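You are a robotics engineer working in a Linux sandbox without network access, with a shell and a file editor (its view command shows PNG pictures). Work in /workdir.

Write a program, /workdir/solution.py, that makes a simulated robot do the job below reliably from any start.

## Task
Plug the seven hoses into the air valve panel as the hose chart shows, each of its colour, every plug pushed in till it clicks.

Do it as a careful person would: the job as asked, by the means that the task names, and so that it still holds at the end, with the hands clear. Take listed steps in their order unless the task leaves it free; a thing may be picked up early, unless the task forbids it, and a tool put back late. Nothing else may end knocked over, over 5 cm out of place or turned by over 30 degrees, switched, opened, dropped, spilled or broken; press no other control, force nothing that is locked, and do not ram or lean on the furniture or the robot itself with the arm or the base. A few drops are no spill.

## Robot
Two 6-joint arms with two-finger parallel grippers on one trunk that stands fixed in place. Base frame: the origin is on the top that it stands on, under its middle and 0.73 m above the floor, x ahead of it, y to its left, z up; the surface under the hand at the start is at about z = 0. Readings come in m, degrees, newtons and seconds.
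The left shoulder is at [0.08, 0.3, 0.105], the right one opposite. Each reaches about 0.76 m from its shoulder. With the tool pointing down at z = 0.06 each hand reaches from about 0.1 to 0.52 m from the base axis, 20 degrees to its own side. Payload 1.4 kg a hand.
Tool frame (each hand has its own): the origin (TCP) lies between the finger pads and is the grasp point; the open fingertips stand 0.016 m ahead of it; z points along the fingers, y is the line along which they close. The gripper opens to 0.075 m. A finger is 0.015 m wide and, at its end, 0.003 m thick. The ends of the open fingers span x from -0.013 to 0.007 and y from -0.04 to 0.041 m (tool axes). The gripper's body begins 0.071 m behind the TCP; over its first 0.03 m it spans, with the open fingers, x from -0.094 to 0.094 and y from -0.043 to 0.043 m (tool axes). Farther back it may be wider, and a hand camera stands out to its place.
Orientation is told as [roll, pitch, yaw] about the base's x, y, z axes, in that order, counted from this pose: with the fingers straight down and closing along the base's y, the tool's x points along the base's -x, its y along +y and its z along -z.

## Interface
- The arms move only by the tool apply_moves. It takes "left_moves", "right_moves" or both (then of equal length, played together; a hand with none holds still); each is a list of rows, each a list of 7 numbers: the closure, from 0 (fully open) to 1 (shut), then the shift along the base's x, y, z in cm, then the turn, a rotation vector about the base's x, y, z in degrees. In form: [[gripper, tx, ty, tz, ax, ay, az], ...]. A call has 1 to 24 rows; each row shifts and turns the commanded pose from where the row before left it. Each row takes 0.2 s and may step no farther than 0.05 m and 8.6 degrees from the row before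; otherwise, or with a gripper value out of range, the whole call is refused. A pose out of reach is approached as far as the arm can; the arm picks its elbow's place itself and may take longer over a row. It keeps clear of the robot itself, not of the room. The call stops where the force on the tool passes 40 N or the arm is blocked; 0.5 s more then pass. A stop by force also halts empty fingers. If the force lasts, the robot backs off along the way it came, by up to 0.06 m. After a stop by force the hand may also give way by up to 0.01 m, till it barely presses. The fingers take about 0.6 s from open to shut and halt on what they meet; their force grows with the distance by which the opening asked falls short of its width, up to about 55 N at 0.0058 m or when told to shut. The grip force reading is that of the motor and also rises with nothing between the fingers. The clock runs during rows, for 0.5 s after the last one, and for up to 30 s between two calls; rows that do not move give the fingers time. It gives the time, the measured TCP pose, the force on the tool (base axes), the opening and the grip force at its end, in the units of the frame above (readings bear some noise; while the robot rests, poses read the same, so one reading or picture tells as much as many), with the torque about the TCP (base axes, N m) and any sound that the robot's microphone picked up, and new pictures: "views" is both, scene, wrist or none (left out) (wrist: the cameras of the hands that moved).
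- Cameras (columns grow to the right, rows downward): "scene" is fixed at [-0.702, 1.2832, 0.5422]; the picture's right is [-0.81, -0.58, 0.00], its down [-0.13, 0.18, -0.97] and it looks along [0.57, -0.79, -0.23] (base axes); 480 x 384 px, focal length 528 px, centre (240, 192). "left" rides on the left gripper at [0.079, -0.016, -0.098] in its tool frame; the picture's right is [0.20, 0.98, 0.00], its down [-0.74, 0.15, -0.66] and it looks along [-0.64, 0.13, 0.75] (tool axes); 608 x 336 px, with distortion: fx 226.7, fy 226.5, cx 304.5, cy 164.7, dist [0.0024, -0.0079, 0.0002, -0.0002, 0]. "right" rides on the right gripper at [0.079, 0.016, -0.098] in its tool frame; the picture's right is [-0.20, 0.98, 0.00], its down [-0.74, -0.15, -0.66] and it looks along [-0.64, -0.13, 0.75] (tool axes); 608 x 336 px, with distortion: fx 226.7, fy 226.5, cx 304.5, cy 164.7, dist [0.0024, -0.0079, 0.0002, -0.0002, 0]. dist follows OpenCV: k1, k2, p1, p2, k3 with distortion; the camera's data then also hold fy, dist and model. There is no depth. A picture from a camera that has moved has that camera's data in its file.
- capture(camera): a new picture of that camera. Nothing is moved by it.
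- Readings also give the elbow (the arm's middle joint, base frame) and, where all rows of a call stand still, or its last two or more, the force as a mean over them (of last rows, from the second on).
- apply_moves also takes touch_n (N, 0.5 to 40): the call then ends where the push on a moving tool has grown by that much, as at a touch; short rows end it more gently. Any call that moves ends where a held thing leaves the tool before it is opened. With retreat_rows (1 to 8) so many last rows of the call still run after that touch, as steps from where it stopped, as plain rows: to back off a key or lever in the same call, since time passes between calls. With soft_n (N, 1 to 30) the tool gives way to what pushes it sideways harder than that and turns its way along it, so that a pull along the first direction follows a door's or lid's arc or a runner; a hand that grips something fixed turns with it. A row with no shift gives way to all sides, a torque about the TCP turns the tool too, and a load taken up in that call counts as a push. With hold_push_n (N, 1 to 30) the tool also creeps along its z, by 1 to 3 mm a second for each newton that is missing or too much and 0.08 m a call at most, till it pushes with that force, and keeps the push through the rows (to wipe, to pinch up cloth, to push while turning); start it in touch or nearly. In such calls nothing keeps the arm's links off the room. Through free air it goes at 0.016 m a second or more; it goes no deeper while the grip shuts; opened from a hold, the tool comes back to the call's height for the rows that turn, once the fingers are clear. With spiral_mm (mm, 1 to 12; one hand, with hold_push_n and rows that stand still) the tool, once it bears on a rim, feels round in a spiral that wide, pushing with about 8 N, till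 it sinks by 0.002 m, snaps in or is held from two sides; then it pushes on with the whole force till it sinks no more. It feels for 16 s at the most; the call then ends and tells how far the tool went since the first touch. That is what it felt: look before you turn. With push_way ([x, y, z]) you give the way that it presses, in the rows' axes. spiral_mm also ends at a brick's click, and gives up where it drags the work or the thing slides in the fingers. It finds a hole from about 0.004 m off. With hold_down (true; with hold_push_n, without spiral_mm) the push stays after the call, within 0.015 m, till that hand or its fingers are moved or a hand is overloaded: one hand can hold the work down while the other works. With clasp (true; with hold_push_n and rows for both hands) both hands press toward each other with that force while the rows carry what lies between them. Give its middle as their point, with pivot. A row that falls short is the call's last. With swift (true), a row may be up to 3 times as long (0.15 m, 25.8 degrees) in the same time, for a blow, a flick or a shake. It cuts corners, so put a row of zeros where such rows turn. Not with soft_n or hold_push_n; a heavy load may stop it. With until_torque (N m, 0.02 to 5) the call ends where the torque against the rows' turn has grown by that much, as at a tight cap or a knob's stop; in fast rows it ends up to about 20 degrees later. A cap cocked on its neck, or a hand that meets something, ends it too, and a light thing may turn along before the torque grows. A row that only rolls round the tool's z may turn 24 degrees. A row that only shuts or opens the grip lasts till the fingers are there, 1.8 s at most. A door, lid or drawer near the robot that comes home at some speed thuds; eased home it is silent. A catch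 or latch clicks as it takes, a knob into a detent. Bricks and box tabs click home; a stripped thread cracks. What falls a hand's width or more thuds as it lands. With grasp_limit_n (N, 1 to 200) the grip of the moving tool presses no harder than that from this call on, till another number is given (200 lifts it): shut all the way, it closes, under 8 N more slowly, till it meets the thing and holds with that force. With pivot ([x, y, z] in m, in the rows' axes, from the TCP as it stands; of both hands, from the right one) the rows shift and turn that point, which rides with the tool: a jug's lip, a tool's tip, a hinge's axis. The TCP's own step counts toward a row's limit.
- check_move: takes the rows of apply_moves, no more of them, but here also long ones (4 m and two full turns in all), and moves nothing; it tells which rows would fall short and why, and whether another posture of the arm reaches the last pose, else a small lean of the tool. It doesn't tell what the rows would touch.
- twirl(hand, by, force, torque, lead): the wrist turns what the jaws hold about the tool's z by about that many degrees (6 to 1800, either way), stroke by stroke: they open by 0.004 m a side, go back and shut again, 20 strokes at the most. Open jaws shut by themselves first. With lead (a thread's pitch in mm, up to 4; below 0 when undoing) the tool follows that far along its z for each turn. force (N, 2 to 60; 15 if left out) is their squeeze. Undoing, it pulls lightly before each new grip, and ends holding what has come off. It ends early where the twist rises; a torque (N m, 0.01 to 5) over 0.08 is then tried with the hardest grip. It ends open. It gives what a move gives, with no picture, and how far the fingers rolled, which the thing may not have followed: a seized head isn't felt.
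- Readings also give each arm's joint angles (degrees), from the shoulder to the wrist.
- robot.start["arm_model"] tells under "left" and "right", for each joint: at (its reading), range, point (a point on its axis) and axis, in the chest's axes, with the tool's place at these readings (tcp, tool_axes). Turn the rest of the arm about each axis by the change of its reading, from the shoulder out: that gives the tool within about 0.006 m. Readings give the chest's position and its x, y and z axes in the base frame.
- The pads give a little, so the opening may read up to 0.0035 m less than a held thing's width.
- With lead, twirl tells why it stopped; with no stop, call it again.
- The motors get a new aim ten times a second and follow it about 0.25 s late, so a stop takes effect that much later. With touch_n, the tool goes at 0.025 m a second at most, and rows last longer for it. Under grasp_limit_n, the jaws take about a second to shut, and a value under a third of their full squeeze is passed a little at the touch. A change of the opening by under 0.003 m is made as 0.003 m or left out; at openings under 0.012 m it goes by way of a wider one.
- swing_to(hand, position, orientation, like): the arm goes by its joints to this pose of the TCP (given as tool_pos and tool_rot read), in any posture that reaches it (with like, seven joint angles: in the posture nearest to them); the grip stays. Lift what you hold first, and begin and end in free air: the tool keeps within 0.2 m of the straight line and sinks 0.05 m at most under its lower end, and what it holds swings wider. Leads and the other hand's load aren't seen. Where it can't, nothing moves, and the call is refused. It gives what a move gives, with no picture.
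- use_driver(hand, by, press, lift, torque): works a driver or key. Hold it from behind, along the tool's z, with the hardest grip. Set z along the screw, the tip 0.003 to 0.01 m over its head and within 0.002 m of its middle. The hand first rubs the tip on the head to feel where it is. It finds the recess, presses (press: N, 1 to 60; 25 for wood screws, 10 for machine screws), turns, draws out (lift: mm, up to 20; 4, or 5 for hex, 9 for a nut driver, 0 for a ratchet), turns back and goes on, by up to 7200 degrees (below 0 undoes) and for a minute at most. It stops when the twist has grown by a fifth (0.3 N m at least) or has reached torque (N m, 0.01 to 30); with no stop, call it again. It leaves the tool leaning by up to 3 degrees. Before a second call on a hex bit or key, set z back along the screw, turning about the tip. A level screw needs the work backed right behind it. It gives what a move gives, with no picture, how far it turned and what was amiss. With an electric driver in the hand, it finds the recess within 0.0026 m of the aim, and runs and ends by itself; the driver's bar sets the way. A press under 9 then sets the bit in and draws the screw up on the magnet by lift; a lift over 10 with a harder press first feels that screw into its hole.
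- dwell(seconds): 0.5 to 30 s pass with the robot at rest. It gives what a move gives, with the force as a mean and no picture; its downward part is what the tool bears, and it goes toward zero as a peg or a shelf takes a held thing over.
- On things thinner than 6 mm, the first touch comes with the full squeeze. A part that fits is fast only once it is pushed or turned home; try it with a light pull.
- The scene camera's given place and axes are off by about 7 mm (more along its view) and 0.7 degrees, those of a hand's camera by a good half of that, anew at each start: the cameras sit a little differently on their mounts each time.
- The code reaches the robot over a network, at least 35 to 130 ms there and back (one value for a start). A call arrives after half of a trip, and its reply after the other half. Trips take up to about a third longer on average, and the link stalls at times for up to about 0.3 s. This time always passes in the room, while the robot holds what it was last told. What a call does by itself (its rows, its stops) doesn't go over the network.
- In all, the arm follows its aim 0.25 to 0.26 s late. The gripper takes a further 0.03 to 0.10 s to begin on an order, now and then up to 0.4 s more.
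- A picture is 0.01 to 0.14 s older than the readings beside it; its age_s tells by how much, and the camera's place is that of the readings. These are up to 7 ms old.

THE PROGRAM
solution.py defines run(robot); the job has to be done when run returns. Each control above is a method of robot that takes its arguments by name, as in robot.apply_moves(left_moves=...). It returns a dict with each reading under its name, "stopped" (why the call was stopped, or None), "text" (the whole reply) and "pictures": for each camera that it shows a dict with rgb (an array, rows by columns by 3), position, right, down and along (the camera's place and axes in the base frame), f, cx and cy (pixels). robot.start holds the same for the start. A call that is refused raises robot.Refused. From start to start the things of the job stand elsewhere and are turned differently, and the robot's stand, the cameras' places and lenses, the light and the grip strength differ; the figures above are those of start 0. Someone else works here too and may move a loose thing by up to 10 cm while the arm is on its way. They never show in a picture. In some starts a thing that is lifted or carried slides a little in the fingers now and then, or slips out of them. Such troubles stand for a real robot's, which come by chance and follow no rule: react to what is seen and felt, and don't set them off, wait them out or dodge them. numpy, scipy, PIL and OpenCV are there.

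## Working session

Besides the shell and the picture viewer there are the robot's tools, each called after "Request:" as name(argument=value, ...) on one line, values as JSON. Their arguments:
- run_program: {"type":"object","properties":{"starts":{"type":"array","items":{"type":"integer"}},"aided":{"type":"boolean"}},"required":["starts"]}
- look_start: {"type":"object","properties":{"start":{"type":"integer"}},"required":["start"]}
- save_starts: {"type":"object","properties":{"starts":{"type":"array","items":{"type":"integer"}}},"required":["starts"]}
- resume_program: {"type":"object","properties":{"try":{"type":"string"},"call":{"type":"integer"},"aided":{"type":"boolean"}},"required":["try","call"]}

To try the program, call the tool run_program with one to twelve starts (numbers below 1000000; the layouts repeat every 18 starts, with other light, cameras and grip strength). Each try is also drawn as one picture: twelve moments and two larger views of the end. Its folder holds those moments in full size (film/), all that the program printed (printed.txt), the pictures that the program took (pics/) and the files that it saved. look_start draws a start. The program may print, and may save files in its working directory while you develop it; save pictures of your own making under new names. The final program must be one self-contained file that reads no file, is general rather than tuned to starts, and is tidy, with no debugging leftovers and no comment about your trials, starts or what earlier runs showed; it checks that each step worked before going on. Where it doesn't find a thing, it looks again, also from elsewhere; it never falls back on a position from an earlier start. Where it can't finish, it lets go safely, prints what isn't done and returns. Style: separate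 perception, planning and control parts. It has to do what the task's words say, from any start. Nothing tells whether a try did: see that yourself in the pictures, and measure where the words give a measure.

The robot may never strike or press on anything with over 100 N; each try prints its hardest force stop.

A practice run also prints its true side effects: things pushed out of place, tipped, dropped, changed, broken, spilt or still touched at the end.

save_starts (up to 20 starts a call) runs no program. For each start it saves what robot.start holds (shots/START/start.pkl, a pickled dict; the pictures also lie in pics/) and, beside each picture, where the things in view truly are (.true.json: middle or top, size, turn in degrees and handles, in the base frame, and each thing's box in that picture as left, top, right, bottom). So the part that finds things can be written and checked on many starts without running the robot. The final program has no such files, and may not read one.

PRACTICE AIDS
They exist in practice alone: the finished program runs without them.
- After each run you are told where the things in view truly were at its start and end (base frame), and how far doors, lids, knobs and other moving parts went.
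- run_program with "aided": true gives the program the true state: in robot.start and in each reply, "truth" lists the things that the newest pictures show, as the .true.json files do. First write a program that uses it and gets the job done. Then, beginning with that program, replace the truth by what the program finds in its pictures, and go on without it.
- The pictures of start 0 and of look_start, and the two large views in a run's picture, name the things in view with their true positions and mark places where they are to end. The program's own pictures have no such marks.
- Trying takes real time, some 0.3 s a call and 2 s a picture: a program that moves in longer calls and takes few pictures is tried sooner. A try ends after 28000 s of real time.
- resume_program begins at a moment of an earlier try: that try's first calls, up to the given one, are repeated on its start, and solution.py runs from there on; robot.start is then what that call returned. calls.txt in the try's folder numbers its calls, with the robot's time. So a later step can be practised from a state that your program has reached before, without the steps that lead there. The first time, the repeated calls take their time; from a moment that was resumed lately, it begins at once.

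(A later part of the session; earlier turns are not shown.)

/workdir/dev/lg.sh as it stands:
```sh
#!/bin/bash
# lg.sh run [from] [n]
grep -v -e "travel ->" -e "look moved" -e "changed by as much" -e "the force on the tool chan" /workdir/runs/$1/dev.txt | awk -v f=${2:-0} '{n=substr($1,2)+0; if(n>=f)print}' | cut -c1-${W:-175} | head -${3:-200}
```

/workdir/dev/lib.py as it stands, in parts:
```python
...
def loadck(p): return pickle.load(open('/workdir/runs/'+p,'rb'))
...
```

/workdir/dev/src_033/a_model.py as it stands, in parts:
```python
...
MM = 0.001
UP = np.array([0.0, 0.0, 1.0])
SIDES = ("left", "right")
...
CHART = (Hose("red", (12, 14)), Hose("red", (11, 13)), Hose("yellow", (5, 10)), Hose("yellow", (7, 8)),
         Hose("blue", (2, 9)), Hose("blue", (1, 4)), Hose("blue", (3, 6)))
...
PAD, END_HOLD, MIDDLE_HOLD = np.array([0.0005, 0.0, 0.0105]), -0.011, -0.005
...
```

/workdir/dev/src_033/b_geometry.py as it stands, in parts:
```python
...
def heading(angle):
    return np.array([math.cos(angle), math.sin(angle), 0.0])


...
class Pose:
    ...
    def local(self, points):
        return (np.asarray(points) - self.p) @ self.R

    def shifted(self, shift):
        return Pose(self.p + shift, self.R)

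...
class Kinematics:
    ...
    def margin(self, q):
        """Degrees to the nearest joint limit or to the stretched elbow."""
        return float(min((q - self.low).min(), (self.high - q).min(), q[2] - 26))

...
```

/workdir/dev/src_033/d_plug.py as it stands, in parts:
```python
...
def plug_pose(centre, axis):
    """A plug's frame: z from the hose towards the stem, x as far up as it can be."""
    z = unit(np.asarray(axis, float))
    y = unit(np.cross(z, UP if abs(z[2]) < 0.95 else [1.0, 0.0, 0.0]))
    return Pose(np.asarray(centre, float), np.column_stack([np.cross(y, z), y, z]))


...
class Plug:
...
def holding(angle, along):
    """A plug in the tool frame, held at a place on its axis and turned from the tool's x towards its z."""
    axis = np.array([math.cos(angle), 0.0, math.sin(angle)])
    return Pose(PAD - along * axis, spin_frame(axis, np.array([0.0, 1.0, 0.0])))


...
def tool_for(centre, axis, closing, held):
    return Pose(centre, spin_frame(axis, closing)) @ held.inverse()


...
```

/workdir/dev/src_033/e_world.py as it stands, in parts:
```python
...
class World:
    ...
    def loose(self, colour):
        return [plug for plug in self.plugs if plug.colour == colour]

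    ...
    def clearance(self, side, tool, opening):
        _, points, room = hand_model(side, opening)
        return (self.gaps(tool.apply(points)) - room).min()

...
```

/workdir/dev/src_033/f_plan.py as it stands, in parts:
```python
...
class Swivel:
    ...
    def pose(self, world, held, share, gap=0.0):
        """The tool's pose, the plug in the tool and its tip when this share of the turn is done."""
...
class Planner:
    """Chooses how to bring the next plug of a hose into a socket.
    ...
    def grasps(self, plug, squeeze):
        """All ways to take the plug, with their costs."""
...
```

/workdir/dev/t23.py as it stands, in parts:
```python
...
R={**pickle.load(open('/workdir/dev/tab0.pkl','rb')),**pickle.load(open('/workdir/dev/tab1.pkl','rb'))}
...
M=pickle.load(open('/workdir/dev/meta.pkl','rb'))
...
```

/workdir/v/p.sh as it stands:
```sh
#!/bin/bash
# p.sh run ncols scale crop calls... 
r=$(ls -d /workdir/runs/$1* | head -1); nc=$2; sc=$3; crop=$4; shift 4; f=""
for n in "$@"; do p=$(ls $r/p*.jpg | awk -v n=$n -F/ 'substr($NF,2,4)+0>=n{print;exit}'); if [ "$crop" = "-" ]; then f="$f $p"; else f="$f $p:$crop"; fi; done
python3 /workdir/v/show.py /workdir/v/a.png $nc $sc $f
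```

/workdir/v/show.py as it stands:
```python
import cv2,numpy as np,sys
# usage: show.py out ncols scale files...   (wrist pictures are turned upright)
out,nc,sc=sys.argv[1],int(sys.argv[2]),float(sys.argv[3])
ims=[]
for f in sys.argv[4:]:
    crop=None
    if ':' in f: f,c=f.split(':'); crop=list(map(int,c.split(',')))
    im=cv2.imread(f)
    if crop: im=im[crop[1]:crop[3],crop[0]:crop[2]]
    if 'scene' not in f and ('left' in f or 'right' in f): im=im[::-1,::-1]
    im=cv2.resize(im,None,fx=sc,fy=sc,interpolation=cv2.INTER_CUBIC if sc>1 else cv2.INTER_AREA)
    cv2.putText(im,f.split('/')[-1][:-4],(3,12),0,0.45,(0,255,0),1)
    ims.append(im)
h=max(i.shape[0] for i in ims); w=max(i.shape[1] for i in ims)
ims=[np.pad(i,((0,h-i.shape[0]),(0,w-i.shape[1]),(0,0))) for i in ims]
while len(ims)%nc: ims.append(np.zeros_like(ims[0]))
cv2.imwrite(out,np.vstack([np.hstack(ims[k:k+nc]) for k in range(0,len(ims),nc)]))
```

View /workdir/v/b.png

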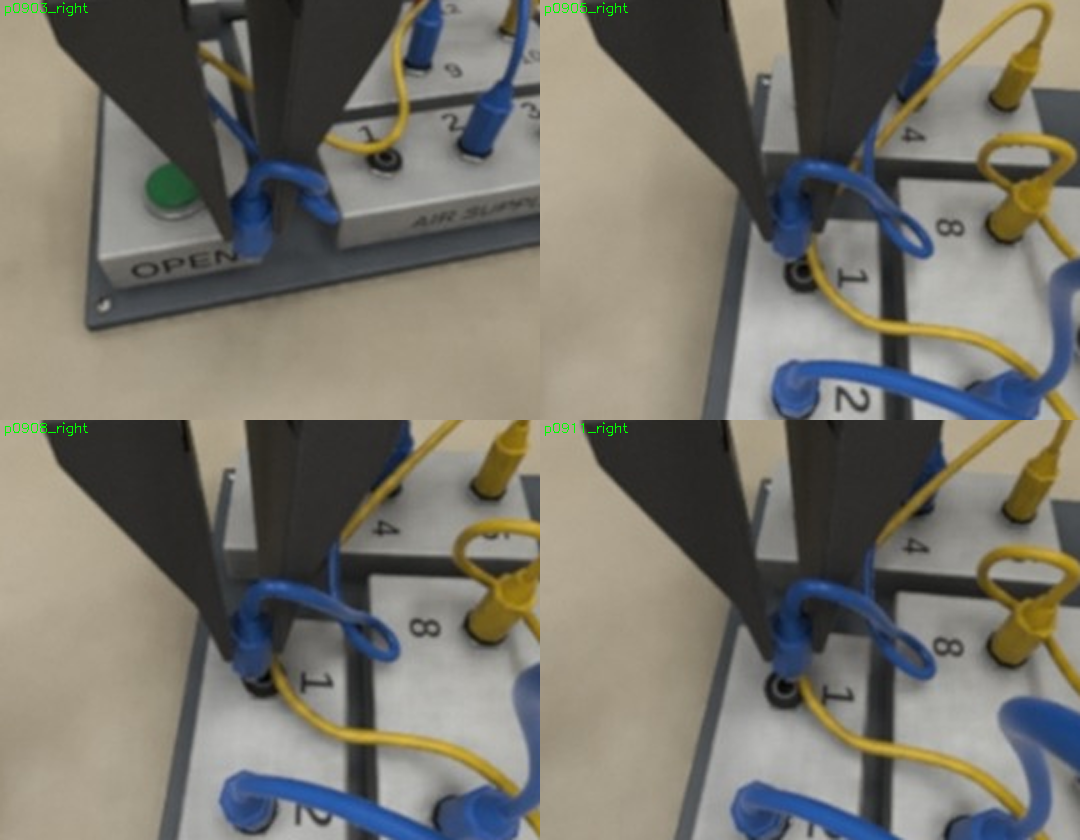

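View /workdir/v/a.png

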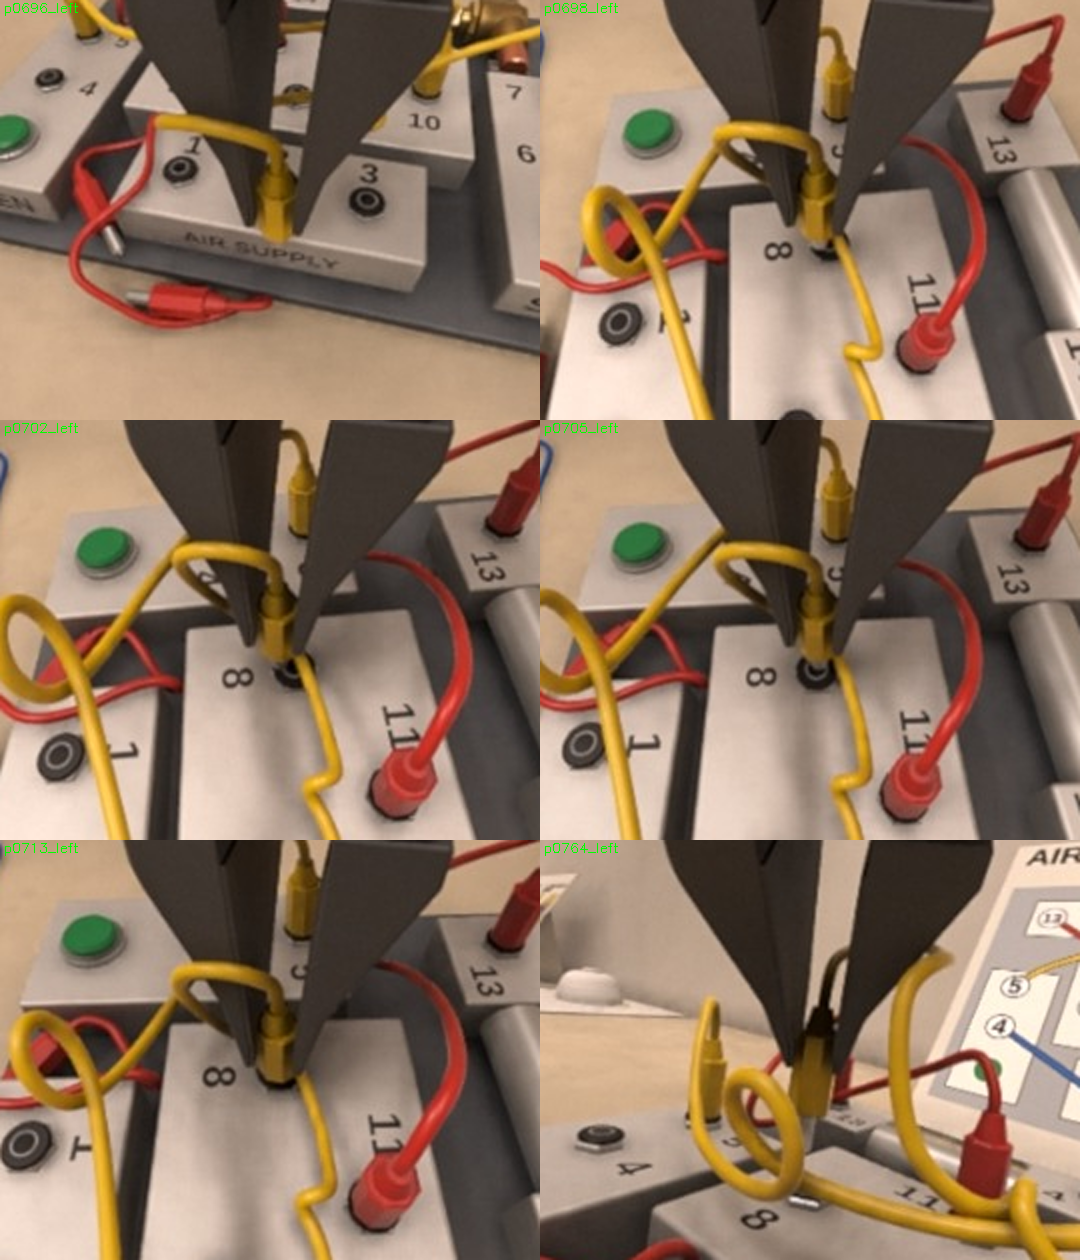

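```bash
cd /workdir; cat > dev/t24.py <<'EOF'
exec(open('/workdir/dev/lib.py').read())
def show(ck,colour,hose,extra=None):
    job=loadck(ck); w=job.world; P=job.calibration.panel
    print(ck,'panel',P.p*1000,'seated',sorted(w.seated))
    plugs=w.loose(colour) if extra is None else [Plug(colour,plug_pose(np.array(extra[0])*MM,extra[1]))]
    pl=Planner(w,hose)
    for p in plugs:
        best=(-1,None)
        for degrees,spin in itertools.product(range(-30,211,10),np.radians(np.arange(0,360,10))):
            tool=tool_for(p.pose.p,p.axis,p.pose.R@heading(spin),holding(math.radians(degrees),END_HOLD))
            if tool.R[2,2]>-0.5: continue
            for s in SIDES:
                if w.calibration.margin(s,tool)>3:
                    c=[w.clearance(s,tool.shifted(dz*UP),o) for o,dz in((0.03,0.008),(0.02,0.008))]
                    if c[0]>best[0]: best=(c[0],c[1],degrees,s)
        print('  local',P.local(p.pose.p)*1000,'axis',p.axis,'best',best,'n',len(pl.grasps(p,0.009)),'sockets',pl.sockets)
show('033_start36/ck_191.pkl','red',CHART[0],((234,-221,9),(-5,-8.6,-1)))
show('033_start38/ck_43.pkl','red',CHART[0],((368,202,10),(-9.2,3,-2.6)))
show('033_start52/ck_571.pkl','yellow',CHART[3],((273,84,9),(-10,0.2,0.3)))
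show('033_start52/ck_458.pkl','red',CHART[1])
show('033_start38/ck_1135.pkl','red',CHART[0])
job=loadck('033_start38/ck_1121.pkl')
for s,h in job.hands.items(): print(s,h.arm.q,h.arm.tool.p,job.world.clearance(s,h.arm.tool,0.03))
EOF
python3 dev/t24.py; W=220 dev/lg.sh 033_start38 1115 8; W=220 dev/lg.sh 033_start52 46 14
```

```text
033_start36/ck_191.pkl panel [364.28 -80.32   0.  ] seated [6]
  local [-129.87 -141.05    9.  ] axis [-0.5  -0.86 -0.1 ] best (np.float64(0.0010452665770063485), np.float64(0.004201299757399496), 180, 'left') n 1 sockets [12, 14]
033_start38/ck_43.pkl panel [367.79  21.05   0.  ] seated [5]
  local [  1.47 180.95  10.  ] axis [-0.92  0.3  -0.26] best (np.float64(0.0013675515268351396), np.float64(0.002216625710797726), -10, 'left') n 0 sockets [12, 14]
033_start52/ck_571.pkl panel [314.14 268.24   0.  ] seated [5, 7, 10, 12, 14]
  local [ -44.67 -183.41    9.  ] axis [-1.    0.02  0.03] best (np.float64(0.0024347502998263437), np.float64(0.0050903459430878435), 0, 'left') n 0 sockets [8]
033_start52/ck_458.pkl panel [313.87 268.3    0.  ] seated [12, 14]
  local [59.07 54.13 23.63] axis [-0.48  0.75 -0.46] best (np.float64(0.0002116143936310988), np.float64(0.0011368139687766695), 0, 'left') n 0 sockets [13]
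  local [157.   -11.82   6.29] axis [-0.71  0.7   0.01] best (np.float64(-0.0021594136086644233), np.float64(-0.0010613799175195528), -20, 'left') n 0 sockets [13]
033_start38/ck_1135.pkl panel [364.83  19.84   0.  ] seated [1, 2, 4, 5, 7, 8, 9, 10, 11, 13]
  local [-128.83   32.49    6.49] axis [-0.32  0.95  0.  ] best (np.float64(0.0002758230221979255), np.float64(0.0018767357883853648), 210, 'right') n 0 sockets [3, 6]
left [69.51 21.73 82.1  77.16 88.35 80.09] [ 0.14 -0.06  0.11] 0.02627154864052662
right [-45.42 -20.52 107.06  71.16  90.73   0.07] [ 0.21 -0.46  0.19] 0.025710522116263627
[1115]   measure_held -> p[ 2.7  0.2 20.3] phi 77 along -10.1 w 11.8 | truth d[ 0. -1. -0.] tilt 1 (est 2) 
[1115]  insert 3 [281. -21.  72.] h -50 lean 13 land [175.  40.  10.]
[1115]    TROUBLE travel no free way for the left hand
[1115]  put_down [158. -22.  70.] h 30 lean 0
[1119] plug_in ==== (Hose(colour='blue', sockets=(3, 6)), None, 0.8) sim 1966 real 5416 pics 277
[1121]  survey -> [1, 0, 2] dot True (4.0s)
[1121]  take left blue [177. -88.   6.] ax[9.1 4.1 0. ] sc 1.00 | p[11.3  0.  12.4] phi 10 along -11.0 | tool [165. -94.  17.] h -156 lean 10
[1121]    TROUBLE travel no free way for the left hand
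[46]  insert -> True (83.4s)
[46] plug_in ==== (Hose(colour='red', sockets=(12, 14)), None, 0.0) sim 89 real 217 pics 12
[50]   find_plugs -> 2 views:  
[52]   find_plugs -> 3 views: red [472. 510.  27.] ax[-1.6 -9.9 -0.3] sc 0.78 
[55]   find_plugs -> 4 views:  
[57]   find_plugs -> 5 views:  
[59]   find_plugs -> 6 views:  
[62]   find_plugs -> 7 views:  
[64]   find_plugs -> 8 views:  
[66]   find_plugs -> 9 views:  (1.6s)
[66]  scan -> none (83.1s)
[66]  TROUBLE plug_in the other plug of the hose in socket 5 was not found
[66] plug_in ==== (Hose(colour='red', sockets=(12, 14)), 5, 0.4) sim 133 real 300 pics 21
[66]  unplug left from 5 | p[ 1.4  0.  15.4] phi 80 along -5.0 | tool [323. 402.  67.] h 80 lean 10
```

```bash
cd /workdir; W=200 dev/lg.sh 033_start46 118 8; W=200 dev/lg.sh 033_start46 1031 7;  W=200 dev/lg.sh 033_start46 1100 8; W=260 dev/lg.sh 033_start46 1172 50 | grep -v -E "find_plugs|dip after|press"; cat dev/t10.py
```

```text
[118]  insert -> True (58.7s)
[118] plug_in ==== (Hose(colour='red', sockets=(11, 13)), None, 0.0) sim 200 real 459 pics 30
[118]  take right red [591. -64.   6.] ax[-2.8 -9.6 -0. ] sc 1.00 | p[11.3  0.   8.6] phi -10 along -11.0 | tool [589. -53.  16.] h 74 lean 31
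[122]   find_again -> True red [593. -65.   7.] ax[-2.8 -9.6 -0.2] sc 1.00 drop 0.0 err [  1.   -7.5 -47.8]  
[125]   find_again -> True red [591. -66.   6.] ax[-2.7 -9.6 -0.1] sc 1.00 drop 2.8 err [  1.    4.  -11.1]  
[129]   find_again -> True red [591. -66.   6.] ax[-2.7 -9.6 -0.1] sc 1.00 drop 2.7 err [  0.3   2.1 -11.5]  (1.6s)
[129]   TROUBLE take the fingers did not get down to the plug
[131] plug_in ==== (Hose(colour='red', sockets=(11, 13)), None, 0.4) sim 225 real 497 pics 33
[1031]  plug_share -> blue [ 329. -143.   52.] 0.6614670157432556 
[1031]  plug_share -> blue [ 329. -143.   52.] 0.6047645807266235 
[1031]  plug_share -> blue [ 329. -143.   52.] None 
[1031]  plug_share -> blue [ 329. -143.   52.] 0.914509654045105 
[1031] inspect -> [1, 2, 3, 4, 5, 6, 7, 8, 9, 10, 12, 14] (21.0s)
[1031] plug_in ==== (Hose(colour='red', sockets=(11, 13)), None, 0.0) sim 1671 real 3905 pics 327
[1031]  take right red [586. -68.   6.] ax[-2.5 -9.7 -0. ] sc 0.97 | p[11.3  0.   8.6] phi -10 along -11.0 | tool [585. -58.  16.] h 75 lean 25
[1100]   find_plugs -> 9 views:  
[1100]  scan -> none (72.7s)
[1100]  take right red [589. -66.   6.] ax[-2.  -9.8 -0.2] sc 0.95 | p[10.8  0.   6.7] phi -20 along -11.0 | tool [588. -58.  16.] h 78 lean 26
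[1103]   find_again -> True red [592. -60.   6.] ax[-2.6 -9.7 -0.2] sc 0.95 drop 0.0 err [  8.9   3.4 -45. ] | truth d[-2. -4. -0.] tilt 90 (est 89) 
[1106]   find_again -> True red [588. -65.   6.] ax[-2.8 -9.6 -0.1] sc 0.95 drop 5.0 err [ -3.3  -1.7 -10.8] | truth d[1. 1. 0.] tilt 90 (est 90) 
[1108]  take -> p[15.2  0.  10.4] phi -21 along -13.8 w 11.2 (19.8s)
[1108]  put_down [376. -11.  70.] h 90 lean 0
[1112]  TROUBLE plug_in the plug could not be brought upright
[1172]  insert -> True (152.7s)
[1172] plug_in ==== (Hose(colour='red', sockets=(11, 13)), None, 0.8) sim 1880 real 4315 pics 366
[1187]  scan -> red [562. -31.   4.] ax[ 9.7  2.2 -0.7] sc 0.86 (60.8s)
[1187]  take right red [562. -31.   4.] ax[ 9.7  2.2 -0.7] sc 0.86 | p[-9.  0. 16.] phi 150 along -11.0 | tool [547. -34.  15.] h 13 lean 26
[1189]   find_again -> True red [564. -33.   4.] ax[ 9.8  2.1 -0.6] sc 0.86 drop 0.0 err [  1.5  -1.7 -47.8] | truth d[-108. -123.   45.] tilt 1 (est 86) 
[1192]   find_again -> True red [562. -30.   5.] ax[ 9.8  2.1 -0.5] sc 0.86 drop 1.3 err [ 0.1  1.4 -4.1] | truth d[-105. -126.   45.] tilt 1 (est 87) 
[1194]  take -> p[-7.4  0.  18.7] phi 150 along -10.9 w 11.6 (23.9s)
[1194]  put_down [376. -11.  70.] h -0 lean 0
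[1198]  TROUBLE plug_in the plug could not be brought upright
[1200] plug_in ==== (Hose(colour='red', sockets=(11, 13)), None, 1.2000000000000002) sim 1939 real 4430 pics 375
[1209]  scan -> red [441.  45.  11.] ax[4.1 9.1 0.1] sc 0.88 (30.7s)
[1209]  take right red [441.  45.  11.] ax[4.1 9.1 0.1] sc 0.88 | p[-10.3   0.   12.4] phi 170 along -11.0 | tool [435.  34.  21.] h 66 lean 12
[1211]   find_again -> True red [440.  46.  11.] ax[4.1 9.1 0.1] sc 0.88 drop 0.0 err [  0.5   0.5 -52.6] | truth d[  19. -203.   38.] tilt 0 (est 90) 
[1217]   find_again -> True red [439.  42.  11.] ax[ 4.2  9.1 -0. ] sc 0.88 drop 0.0 err [-5.5 -5.9 -0.6] | truth d[  19. -200.   38.] tilt 0 (est 90) 
[1222]     HELD UP q [ 44.1  54.8  47.3  57.4  90.  -23. ] goal [ 44.3  53.5  49.3  63.5  90.5 -22.7] from [ 44.4  52.9  50.4  64.5  90.6 -22.7] 2 "time_s: 1976.5\nleft_tool_pos: [0.2162, 0.448, 0.1906]\nleft_tool_rot: [2.0, -19.7, 44.0]\nleft_contact_force: [
[1222]     TROUBLE run the right arm was held up
[1224] plug_in ==== (Hose(colour='red', sockets=(11, 13)), None, 1.6) sim 1979 real 4498 pics 381
[1228]  scan -> red [445.  42.  11.] ax[ 4.8  8.8 -0.5] sc 1.00| truth d[ -58. -347.   38.] tilt 0 (est 87) (13.3s)
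[1230]  take left red [445.  42.  11.] ax[ 4.8  8.8 -0.5] sc 1.00 | p[11.5  0.  10.5] phi 0 along -11.0 | tool [439.  33.  22.] h -119 lean 6
[1233]   find_again -> True red [446.  42.  11.] ax[ 4.8  8.8 -0.4] sc 1.00 drop 0.0 err [  1.6  -6.2 -46.3] | truth d[ -59. -346.   38.] tilt 0 (est 88) 
[1236]   find_again -> True red [445.  41.  10.] ax[ 4.7  8.8 -0.3] sc 1.00 drop 0.0 err [ 0.4 -0.9 -0.1] | truth d[ -58. -346.   39.] tilt 0 (est 89) 
[1238]  take -> p[11.1  0.  10.4] phi -1 along -10.6 w 11.7 (21.0s)
[1238]  put_down [376. -11.  70.] h -150 lean 0
[1242]  TROUBLE plug_in the plug could not be brought upright
[1244] plug_in ==== (Hose(colour='red', sockets=(11, 13)), 13, 2.0) sim 2020 real 4575 pics 385
[1246]  unplug right from 13 | p[ 1.4  0.  15.4] phi 80 along -5.0 | tool [ 457. -154.   67.] h 0 lean 10
[1253]   > heard: pop
[1254]  unplug -> p[ 1.4 -0.  15. ] phi 80 along -4.6 w 12.1 (34.5s)
[1254]  insert 13 [ 458. -153.   67.] h -60 lean 10 land [376. -11.  10.]
[1257]    UNCLEAR p[ 1.6  0.2 15.5] phi 78 along -5.2
[1257]   measure_held -> p[ 1.3 -0.  15.1] phi 80 along -4.7 w 12.1  
[1261]    UNCLEAR p[ 3.4  0.3 12.9] phi 79 along -2.9
[1261]   measure_held -> p[ 3.4  0.3 12.9] phi 79 along -2.9 w 12.1  
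[1277]    > heard: snap
exec(open('dev/lib.py').read())
PL=pickle.load(open('dev/plugs.pkl','rb'))
D=math.degrees
def step(w,hose,plugs,sockets,anchor,tag):
    cal=w.calibration; t=time.time(); P=Planner(w,hose)
    cost,g=P.grasp(plugs,None)
    if g is None: print('   ',tag,hose,'NONE',[p.pose.p.round(2) for p in plugs]); return
    o=w.partner(g.plug); w.forget(g.plug,o); P=Planner(w,hose)
    q=cal.joints(g.side,g.tool); c2,sw=P.swivel(g.side,g.held,g.outlet,q); c3,ins=P.insertion(g.side,g.held,g.outlet,q); held=g.held; ws=''
    if c2<c3:
        tool,held,tip=sw.pose(w,g.held,1.0); c3,ins=P.insertion(g.side,held,g.outlet,cal.joints(g.side,tool))
        ws='| wall %s %.0f>%.0f'%((sw.spot[:2]*1000).round(),D(sw.slope),D(sw.angle))
        if anchor: ws+=' sl %.0f %.0f'%(1000*w.held_slack(anchor,*sw.pose(w,g.held,0)[:2],g.outlet),1000*w.held_slack(anchor,tool,held,g.outlet))
    if ins is None: print('   ',tag,hose,'NOINS'); return
    if V or cost>(6.5 if anchor else 10): print('   ',tag,hose.colour[0],'%.1f'%cost,g.side[0],'phi %.0f'%(D(hold_angle(g.held))),ws,'| ins',ins.socket,'%.1f'%c3,'h %.0f'%(D(math.atan2(ins.closing[1],ins.closing[0]))-90),('land %s'%(None if ins.landing is None else (cal.panel.local(ins.landing)[:2]*1000).round())) if not anchor else 'sl %.0f'%(1000*w.held_slack(anchor,ins.tool(w,held),held,g.outlet)),'%.1fs'%(time.time()-t))
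    w.seated[ins.socket]=hose
    return ins
V=sys.argv[1]=='v'
for s in map(int,sys.argv[2:]):
    st,cal,W,T=calibrated(s); w=World(cal)
    dots=[d for v in W for d in find_chart_dots(v,cal.panel)]
    w.dot=np.median(dots,0) if dots else None
    w.plugs=[Plug(c,Pose(p,R)) for c,p,R in PL[s]]
    print('==',s,cal.panel.p,len(dots),w.dot,len(w.plugs),len(w.pairs()))
    job=Job.__new__(Job); job.world=w
    for hose in CHART:
        ins=step(w,hose,w.loose(hose.colour),0,None,'1')
        if ins is not None and ins.landing is not None:
            way=unit((ins.landing-w.mouth(ins.socket))*(1,1,0))
            step(w,hose,[Plug(hose.colour,plug_pose(ins.landing,way-0.25*UP))],[n for n in hose.sockets if n not in w.seated],ins.socket,'2')
            if ins.socket not in hose.sockets and len(w.ends(hose))==2:
                del w.seated[ins.socket]
                step(w,hose,[Plug(hose.colour,w.seat(ins.socket))],[n for n in hose.sockets if n not in w.seated],w.ends(hose)[0],'3')
        for n in w.ends(hose): del w.seated[n]
        for n in hose.sockets: w.seated[n]=hose
```

```bash
cd /workdir; cat > dev/t25.py <<'EOF'
exec(open('/workdir/dev/t23.py').read().split("if __name__")[0])
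def score(T,wm,wb,ws,pa,cap,pl,plat):
    a,d,al,lat,hit,miss,missb,sh,sm=T.T
    return hit-wm*miss-wb*missb-ws*sh-np.minimum(pa*np.abs(d),cap)-25*(np.abs(d)>0.05)-pl*(al/3)**2-plat*(lat/3)**2
N=[i for i,m in enumerate(M) if not 50<m[3]<102 and m[4] is not None and not (m[0]=='033_start38' and (m[1] in range(629,670) or m[1] in range(903,945)))]
print(len(N),'prior err',np.sort(np.abs([M[i][3]-M[i][4] for i in N]))[::-1][:12].round(),np.mean(np.abs([M[i][3]-M[i][4] for i in N])))
print('old err',np.sort(np.abs([M[i][5]-M[i][4] for i in N]))[::-1][:12].round(),np.mean(np.abs([M[i][5]-M[i][4] for i in N])))
for p in [(0,1.5,1.5,100,999,8,50),(0,1.5,1.5,200,999,8,50),(0,1.5,1.5,400,999,8,50),(0.5,1.5,1.5,200,999,8,50),(0.5,1.5,1.5,400,999,8,500),(1,1.5,1.5,300,999,8,500)]:
    E=[]
    for i in N:
        T=R[i]; s=score(T,*p)-1e4*(np.abs(T[:,1])>0.61); E.append(math.degrees(T[s.argmax(),0])-M[i][4])
    print(p,np.sort(np.abs(E))[::-1][:12].round(),np.mean(np.abs(E)))
# class check
for p in [(0,1.5,1.5,0,0,8,50),(0.5,1.5,1.5,0,0,8,50),(0.5,1.5,1.5,0,0,16,500),(0,1.5,1.5,0,0,16,500)]:
    up=[];dn=[]
    for i,m in enumerate(M):
        if 50<m[3]<118:
            T=R[i]; s=score(T,*p); a=np.degrees(T[:,0]); mar=s[(a>148)&(a<200)].max()-s[(a>45)&(a<112)].max()
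            bad=(m[4] or 0)>140 or (m[0]=='033_start52' and 225<m[1]<248) or (m[0]=='033_start38' and m[1]==185)
            (dn if bad else up).append((round(mar),m[0][-7:],m[1]))
    print(p,'\n up',sorted(up)[::-1][:7],'\n dn',[x[0] for x in sorted(dn)])
EOF
python3 dev/t25.py
```

```text
74 prior err [16. 14. 10. 10.  9.  7.  7.  6.  5.  5.  5.  4.] 2.386685453460279
old err [34. 17. 14. 14. 12. 12. 10. 10.  9.  8.  7.  7.] 3.2990989896660055
(0, 1.5, 1.5, 100, 999, 8, 50) [28. 27. 24. 21. 21. 19. 15. 12. 10. 10.  5.  5.] 3.8246997835200403
(0, 1.5, 1.5, 200, 999, 8, 50) [22. 21. 19. 14. 10.  7.  5.  5.  5.  4.  4.  4.] 2.6588874299125966
(0, 1.5, 1.5, 400, 999, 8, 50) [16. 15. 14. 10. 10.  9.  7.  7.  5.  5.  5.  4.] 2.5054673050041147
(0.5, 1.5, 1.5, 200, 999, 8, 50) [21. 19. 19. 15. 14. 10.  7.  7.  5.  5.  5.  4.] 2.878929319307064
(0.5, 1.5, 1.5, 400, 999, 8, 500) [16. 15. 14. 10. 10.  9.  7.  7.  5.  5.  5.  4.] 2.5054673050041147
(1, 1.5, 1.5, 300, 999, 8, 500) [21. 19. 15. 14. 10. 10.  9.  9.  7.  5.  5.  5.] 2.83705100467781
(0, 1.5, 1.5, 0, 0, 8, 50) 
 up [(61, 'start46', 753), (45, 'start46', 1261), (22, 'start46', 908), (12, 'start36', 29), (0, 'start52', 633), (-7, 'start36', 788), (-17, 'start46', 905)] 
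 dn [44, 53, 71, 77, 81, 83, 86, 100, 103, 119, 120, 124, 124, 130, 133, 133, 135, 144, 151, 158, 160, 179, 191, 237, 286, 367, 383]
(0.5, 1.5, 1.5, 0, 0, 8, 50) 
 up [(41, 'start46', 1261), (10, 'start46', 753), (-3, 'start46', 908), (-17, 'start52', 633), (-21, 'start36', 788), (-25, '_start0', 26), (-30, 'start46', 1257)] 
 dn [28, 45, 51, 55, 63, 78, 80, 86, 97, 100, 103, 115, 126, 126, 128, 130, 133, 136, 139, 146, 149, 170, 192, 257, 320, 380, 417]
(0.5, 1.5, 1.5, 0, 0, 16, 500) 
 up [(43, 'start36', 788), (26, 'start46', 1261), (24, 'start46', 753), (-2, 'start46', 908), (-6, 'start52', 633), (-16, 'start16', 85), (-23, 'start38', 696)] 
 dn [-9, 7, 24, 24, 36, 47, 71, 82, 87, 89, 94, 96, 118, 121, 122, 126, 135, 138, 142, 142, 144, 159, 246, 255, 396, 418, 459]
(0, 1.5, 1.5, 0, 0, 16, 500) 
 up [(75, 'start46', 753), (60, 'start36', 788), (33, 'start46', 908), (31, 'start46', 1261), (12, 'start36', 29), (11, 'start52', 633), (1, 'start38', 696)] 
 dn [24, 39, 44, 54, 67, 69, 71, 71, 86, 87, 106, 113, 115, 121, 127, 133, 135, 138, 152, 154, 155, 171, 231, 245, 352, 426, 456]
```

```bash
cd /workdir; v/p.sh 033_start52 3 0.75 - 48 50 52 55 57 59 62 64 66
```

```text
(no output)
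```

View /workdir/v/a.png

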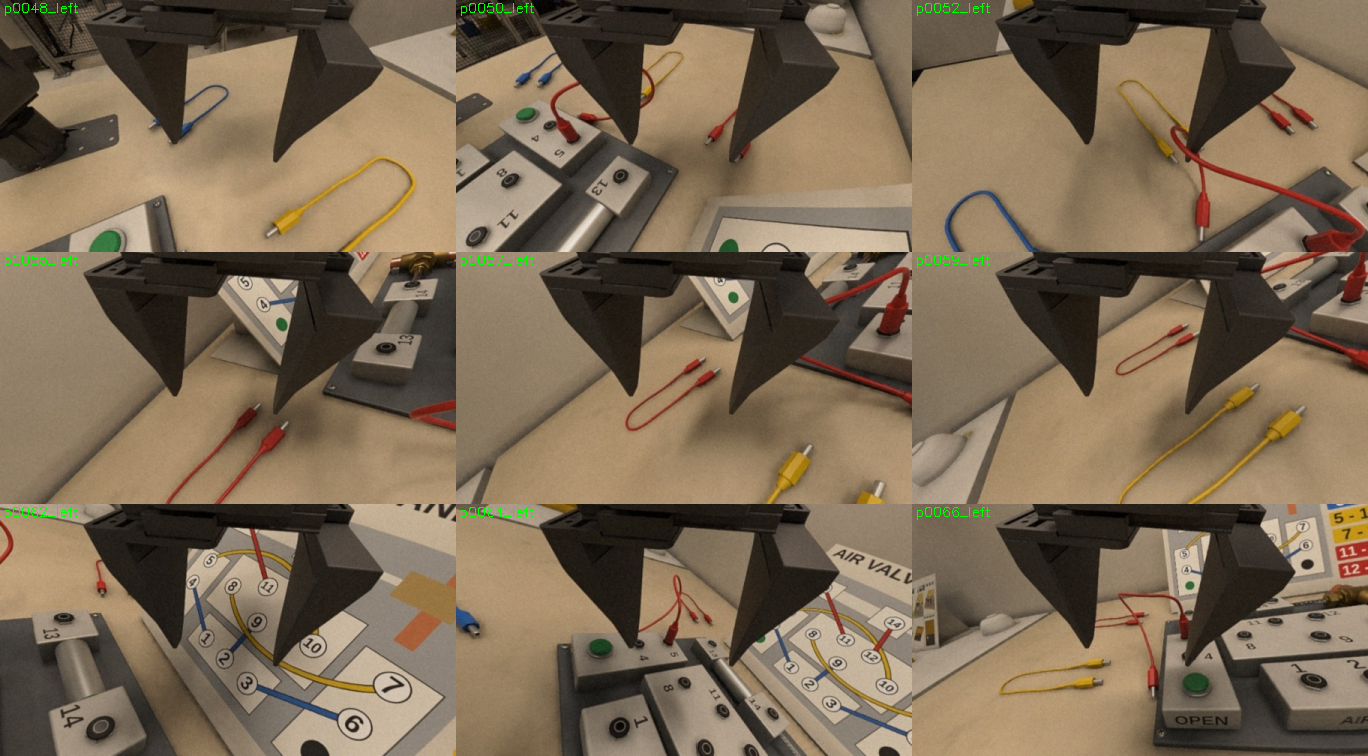

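```bash
cd /workdir; ls runs/033_start52/pics | head -8; ls runs/033_start52/pics | wc -l; cat runs/033_start52/pics/$(ls runs/033_start52/pics | grep json | sed -n 14p); echo; sed -n '/^class Calibration/,$p' src/c_track.py
```

```text
000_left.json
000_left.png
000_right.json
000_right.png
000_scene.json
000_scene.png
002_left.json
002_left.png
508
{"position": [0.3681, 0.3056, 0.1466], "right": [-0.8823, -0.4607, -0.0966], "down": [-0.2945, 0.3801, 0.8769], "along": [-0.3673, 0.8021, -0.471], "f": 226.7, "cx": 304.5, "cy": 164.7, "fy": 226.5, "dist": [0.0024, -0.0079, 0.0002, -0.0002, 0], "model": "radial", "age_s": 0.052}
class Calibration:
    """Kalman filter for where the panel, the tools and the hand cameras truly are.

    Its state: the panel's x, y and yaw, and for each arm the joints' offsets, their sag under
    gravity, the camera's place on its mount, a shift of the whole arm, and a rest that fades as
    the arm moves on.
    """

    SPREADS = np.r_[[0.03] * 6, [0.002] * 6, [0.003] * 3, [0.006] * 3, [0.003] * 3, [0.0004] * 3, [0.0025] * 6]
    OFFSET, SAG, MOUNT = slice(0, 6), slice(6, 12), slice(12, 18)
    SHIFT, DRIFT, SLACK = slice(18, 21), slice(21, 24), slice(24, 30)

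    def __init__(self, kinematics, mounts):
        self.kinematics, self.mounts = kinematics, mounts
        self.state = np.zeros(3 + 2 * len(self.SPREADS))
        self.covariance = np.diag(np.r_[np.zeros(3), self.SPREADS, self.SPREADS] ** 2)
        self.last_q = {}
        for side, arm in kinematics.items():
            # In the middle of its reach an arm reads its position well, whatever its joints' offsets.
            middle = Pose(arm.base * [1, 1, 0] + [0.33, 0, 0.11], np.diag([-1.0, 1.0, -1.0]))
            _, at, axes = arm.chain(arm.inverse(middle))
            mix = np.eye(len(self.state))
            mix[self._span(side), self._span(side)][self.SHIFT, self.OFFSET] = -np.cross(axes, middle.p - at).T
            self.covariance = mix @ self.covariance @ mix.T

    def _span(self, side):
        first = 3 + SIDES.index(side) * len(self.SPREADS)
        return slice(first, first + len(self.SPREADS))

    @property
    def panel(self):
        return Pose(np.r_[self.state[:2], 0.0], turn(UP * self.state[2]))

    def mount(self, side):
        return self.mounts[side].moved(self.state[self._span(side)][self.MOUNT])

    def _joint_error(self, side, q):
        x = self.state[self._span(side)]
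        return np.degrees(x[self.OFFSET] + x[self.SLACK] + x[self.SAG] * self.kinematics[side].gravity_torques(q))

    def _shift(self, side):
        x = self.state[self._span(side)]
        return x[self.SHIFT] + x[self.DRIFT]

    def tool(self, side, q):
        """The tool's true pose at these joint readings."""
        return self.kinematics[side].forward(q + self._joint_error(side, q)).shifted(self._shift(side))

    def joints(self, side, tool):
        """The joint readings at which the tool truly has this pose, or None."""
        q = self.kinematics[side].inverse(tool.shifted(-self._shift(side)))
        return None if q is None else q - self._joint_error(side, q - self._joint_error(side, q))

    def margin(self, side, tool):
        """Degrees that the joints keep from their limits at this pose; quick and rough."""
        q = self.kinematics[side].inverse(tool.shifted(-self._shift(side)))
        offsets = np.degrees(self.state[self._span(side)][self.OFFSET])
        return -90.0 if q is None else self.kinematics[side].margin(q - offsets)

    def camera(self, side, q):
        return self.tool(side, q) @ self.mount(side)

    def arm_moved(self, side, q):
        travel = np.abs(q - self.last_q.get(side, q)).max()
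        self.last_q[side] = q
        rest = np.arange(self.DRIFT.start, self.SLACK.stop)
        index, keep = self._span(side).start + rest, math.exp(-travel / 30)
        self.state[index] *= keep
        self.covariance[index] *= keep
        self.covariance[:, index] *= keep
        self.covariance[index, index] += (1 - keep ** 2) * self.SPREADS[rest] ** 2

    def strained(self, side):
        """A copy that allows for this arm being bent by a push."""
        other = copy.copy(self)
        other.state, other.covariance = self.state.copy(), self.covariance.copy()
        slack = self._span(side).start + np.arange(self.SLACK.start, self.SLACK.stop)
        other.covariance[slack, slack] += 0.008 ** 2
        return other

    def place_panel(self, place):
        """Starts the panel's estimate anew."""
        self.state[:3] = place
        self.covariance[:3], self.covariance[:, :3] = 0, 0
        self.covariance[:3, :3] = np.diag([0.025, 0.025, 0.05]) ** 2

    def _update(self, jacobian, twist, information, floor):
        """Takes in a fitted twist; the fit had this filter's own spread as its prior."""
        spread = jacobian @ self.covariance @ jacobian.T
        evidence = (information + np.linalg.inv(spread)) @ twist
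        soften = np.linalg.inv(np.eye(6) + information @ np.diag(np.repeat(floor, 3) ** 2))
        information, evidence = soften @ information, soften @ evidence
        gain = self.covariance @ jacobian.T @ np.linalg.inv(np.eye(6) + information @ spread)
        self.state += gain @ evidence
        self.covariance -= gain @ information @ jacobian @ self.covariance
        self.covariance = (self.covariance + self.covariance.T) / 2

    def see_fingers(self, side, view, opening):
        """Learns the camera's place on its mount from the open fingers."""
        jacobian = np.zeros((6, len(self.state)))
        jacobian[:, self._span(side)][:, self.MOUNT] = np.eye(6)
        spread = jacobian @ self.covariance @ jacobian.T
        outline, mount = finger_outline(side, opening), self.mount(side)
        image = 250 * np.log(view.grey + 150)
        starts = [np.zeros(6)] + [s * np.sqrt(np.diag(spread)) * (np.arange(6) == k)
                                  for k in range(3) for s in (-1.5, 1.5)]
        fits = []
        for start in starts:
            twist, _, matched = fit_camera(view.at(mount.moved(start)), image, lambda _: outline, spread,
                                           (12, 8, 5, 3, 2), 6.0, 0)
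            fits.append((matched.mean(), start + twist))
            if matched.mean() > 0.85:
                break
        share, twist = max(fits, key=lambda fit: fit[0])
        if share < 0.6:
            return False
        _, information, _ = fit_camera(view.at(mount.moved(twist)), image, lambda _: outline, spread, (2,), 6.0, 0)
        self._update(jacobian, twist, information, (1e-4, 1e-3))
        return True

    def see_panel(self, side, q, view, filled):
        """Learns from the panel's edges in a hand camera's picture; returns how many matched."""
        panel, tool, camera = self.panel, self.tool(side, q), self.camera(side, q)
        _, at, axes = self.kinematics[side].chain(q)
        by_joint = np.vstack([np.cross(axes, camera.p - at).T, axes.T])
        jacobian = np.zeros((6, len(self.state)))
        jacobian[:2, :2] = -np.eye(2)
        jacobian[:, 2] = -np.r_[np.cross(UP, camera.p - panel.p), UP]
        jacobian[:, self._span(side)] = np.hstack([
            by_joint, by_joint * self.kinematics[side].gravity_torques(q), np.kron(np.eye(2), tool.R),
            np.eye(6)[:, :3], np.eye(6)[:, :3], by_joint])
        jacobian = np.kron(np.eye(2), panel.R.T) @ jacobian
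        spread = jacobian @ self.covariance @ jacobian.T
        twist, information, matched = track_panel(view.at(panel.inverse() @ camera), spread, filled)
        if matched.sum() < 45 or matched.mean() < 0.45:
            return 0
        self._update(jacobian, twist, information, (1e-4, 4e-4))
        return int(matched.sum())
```

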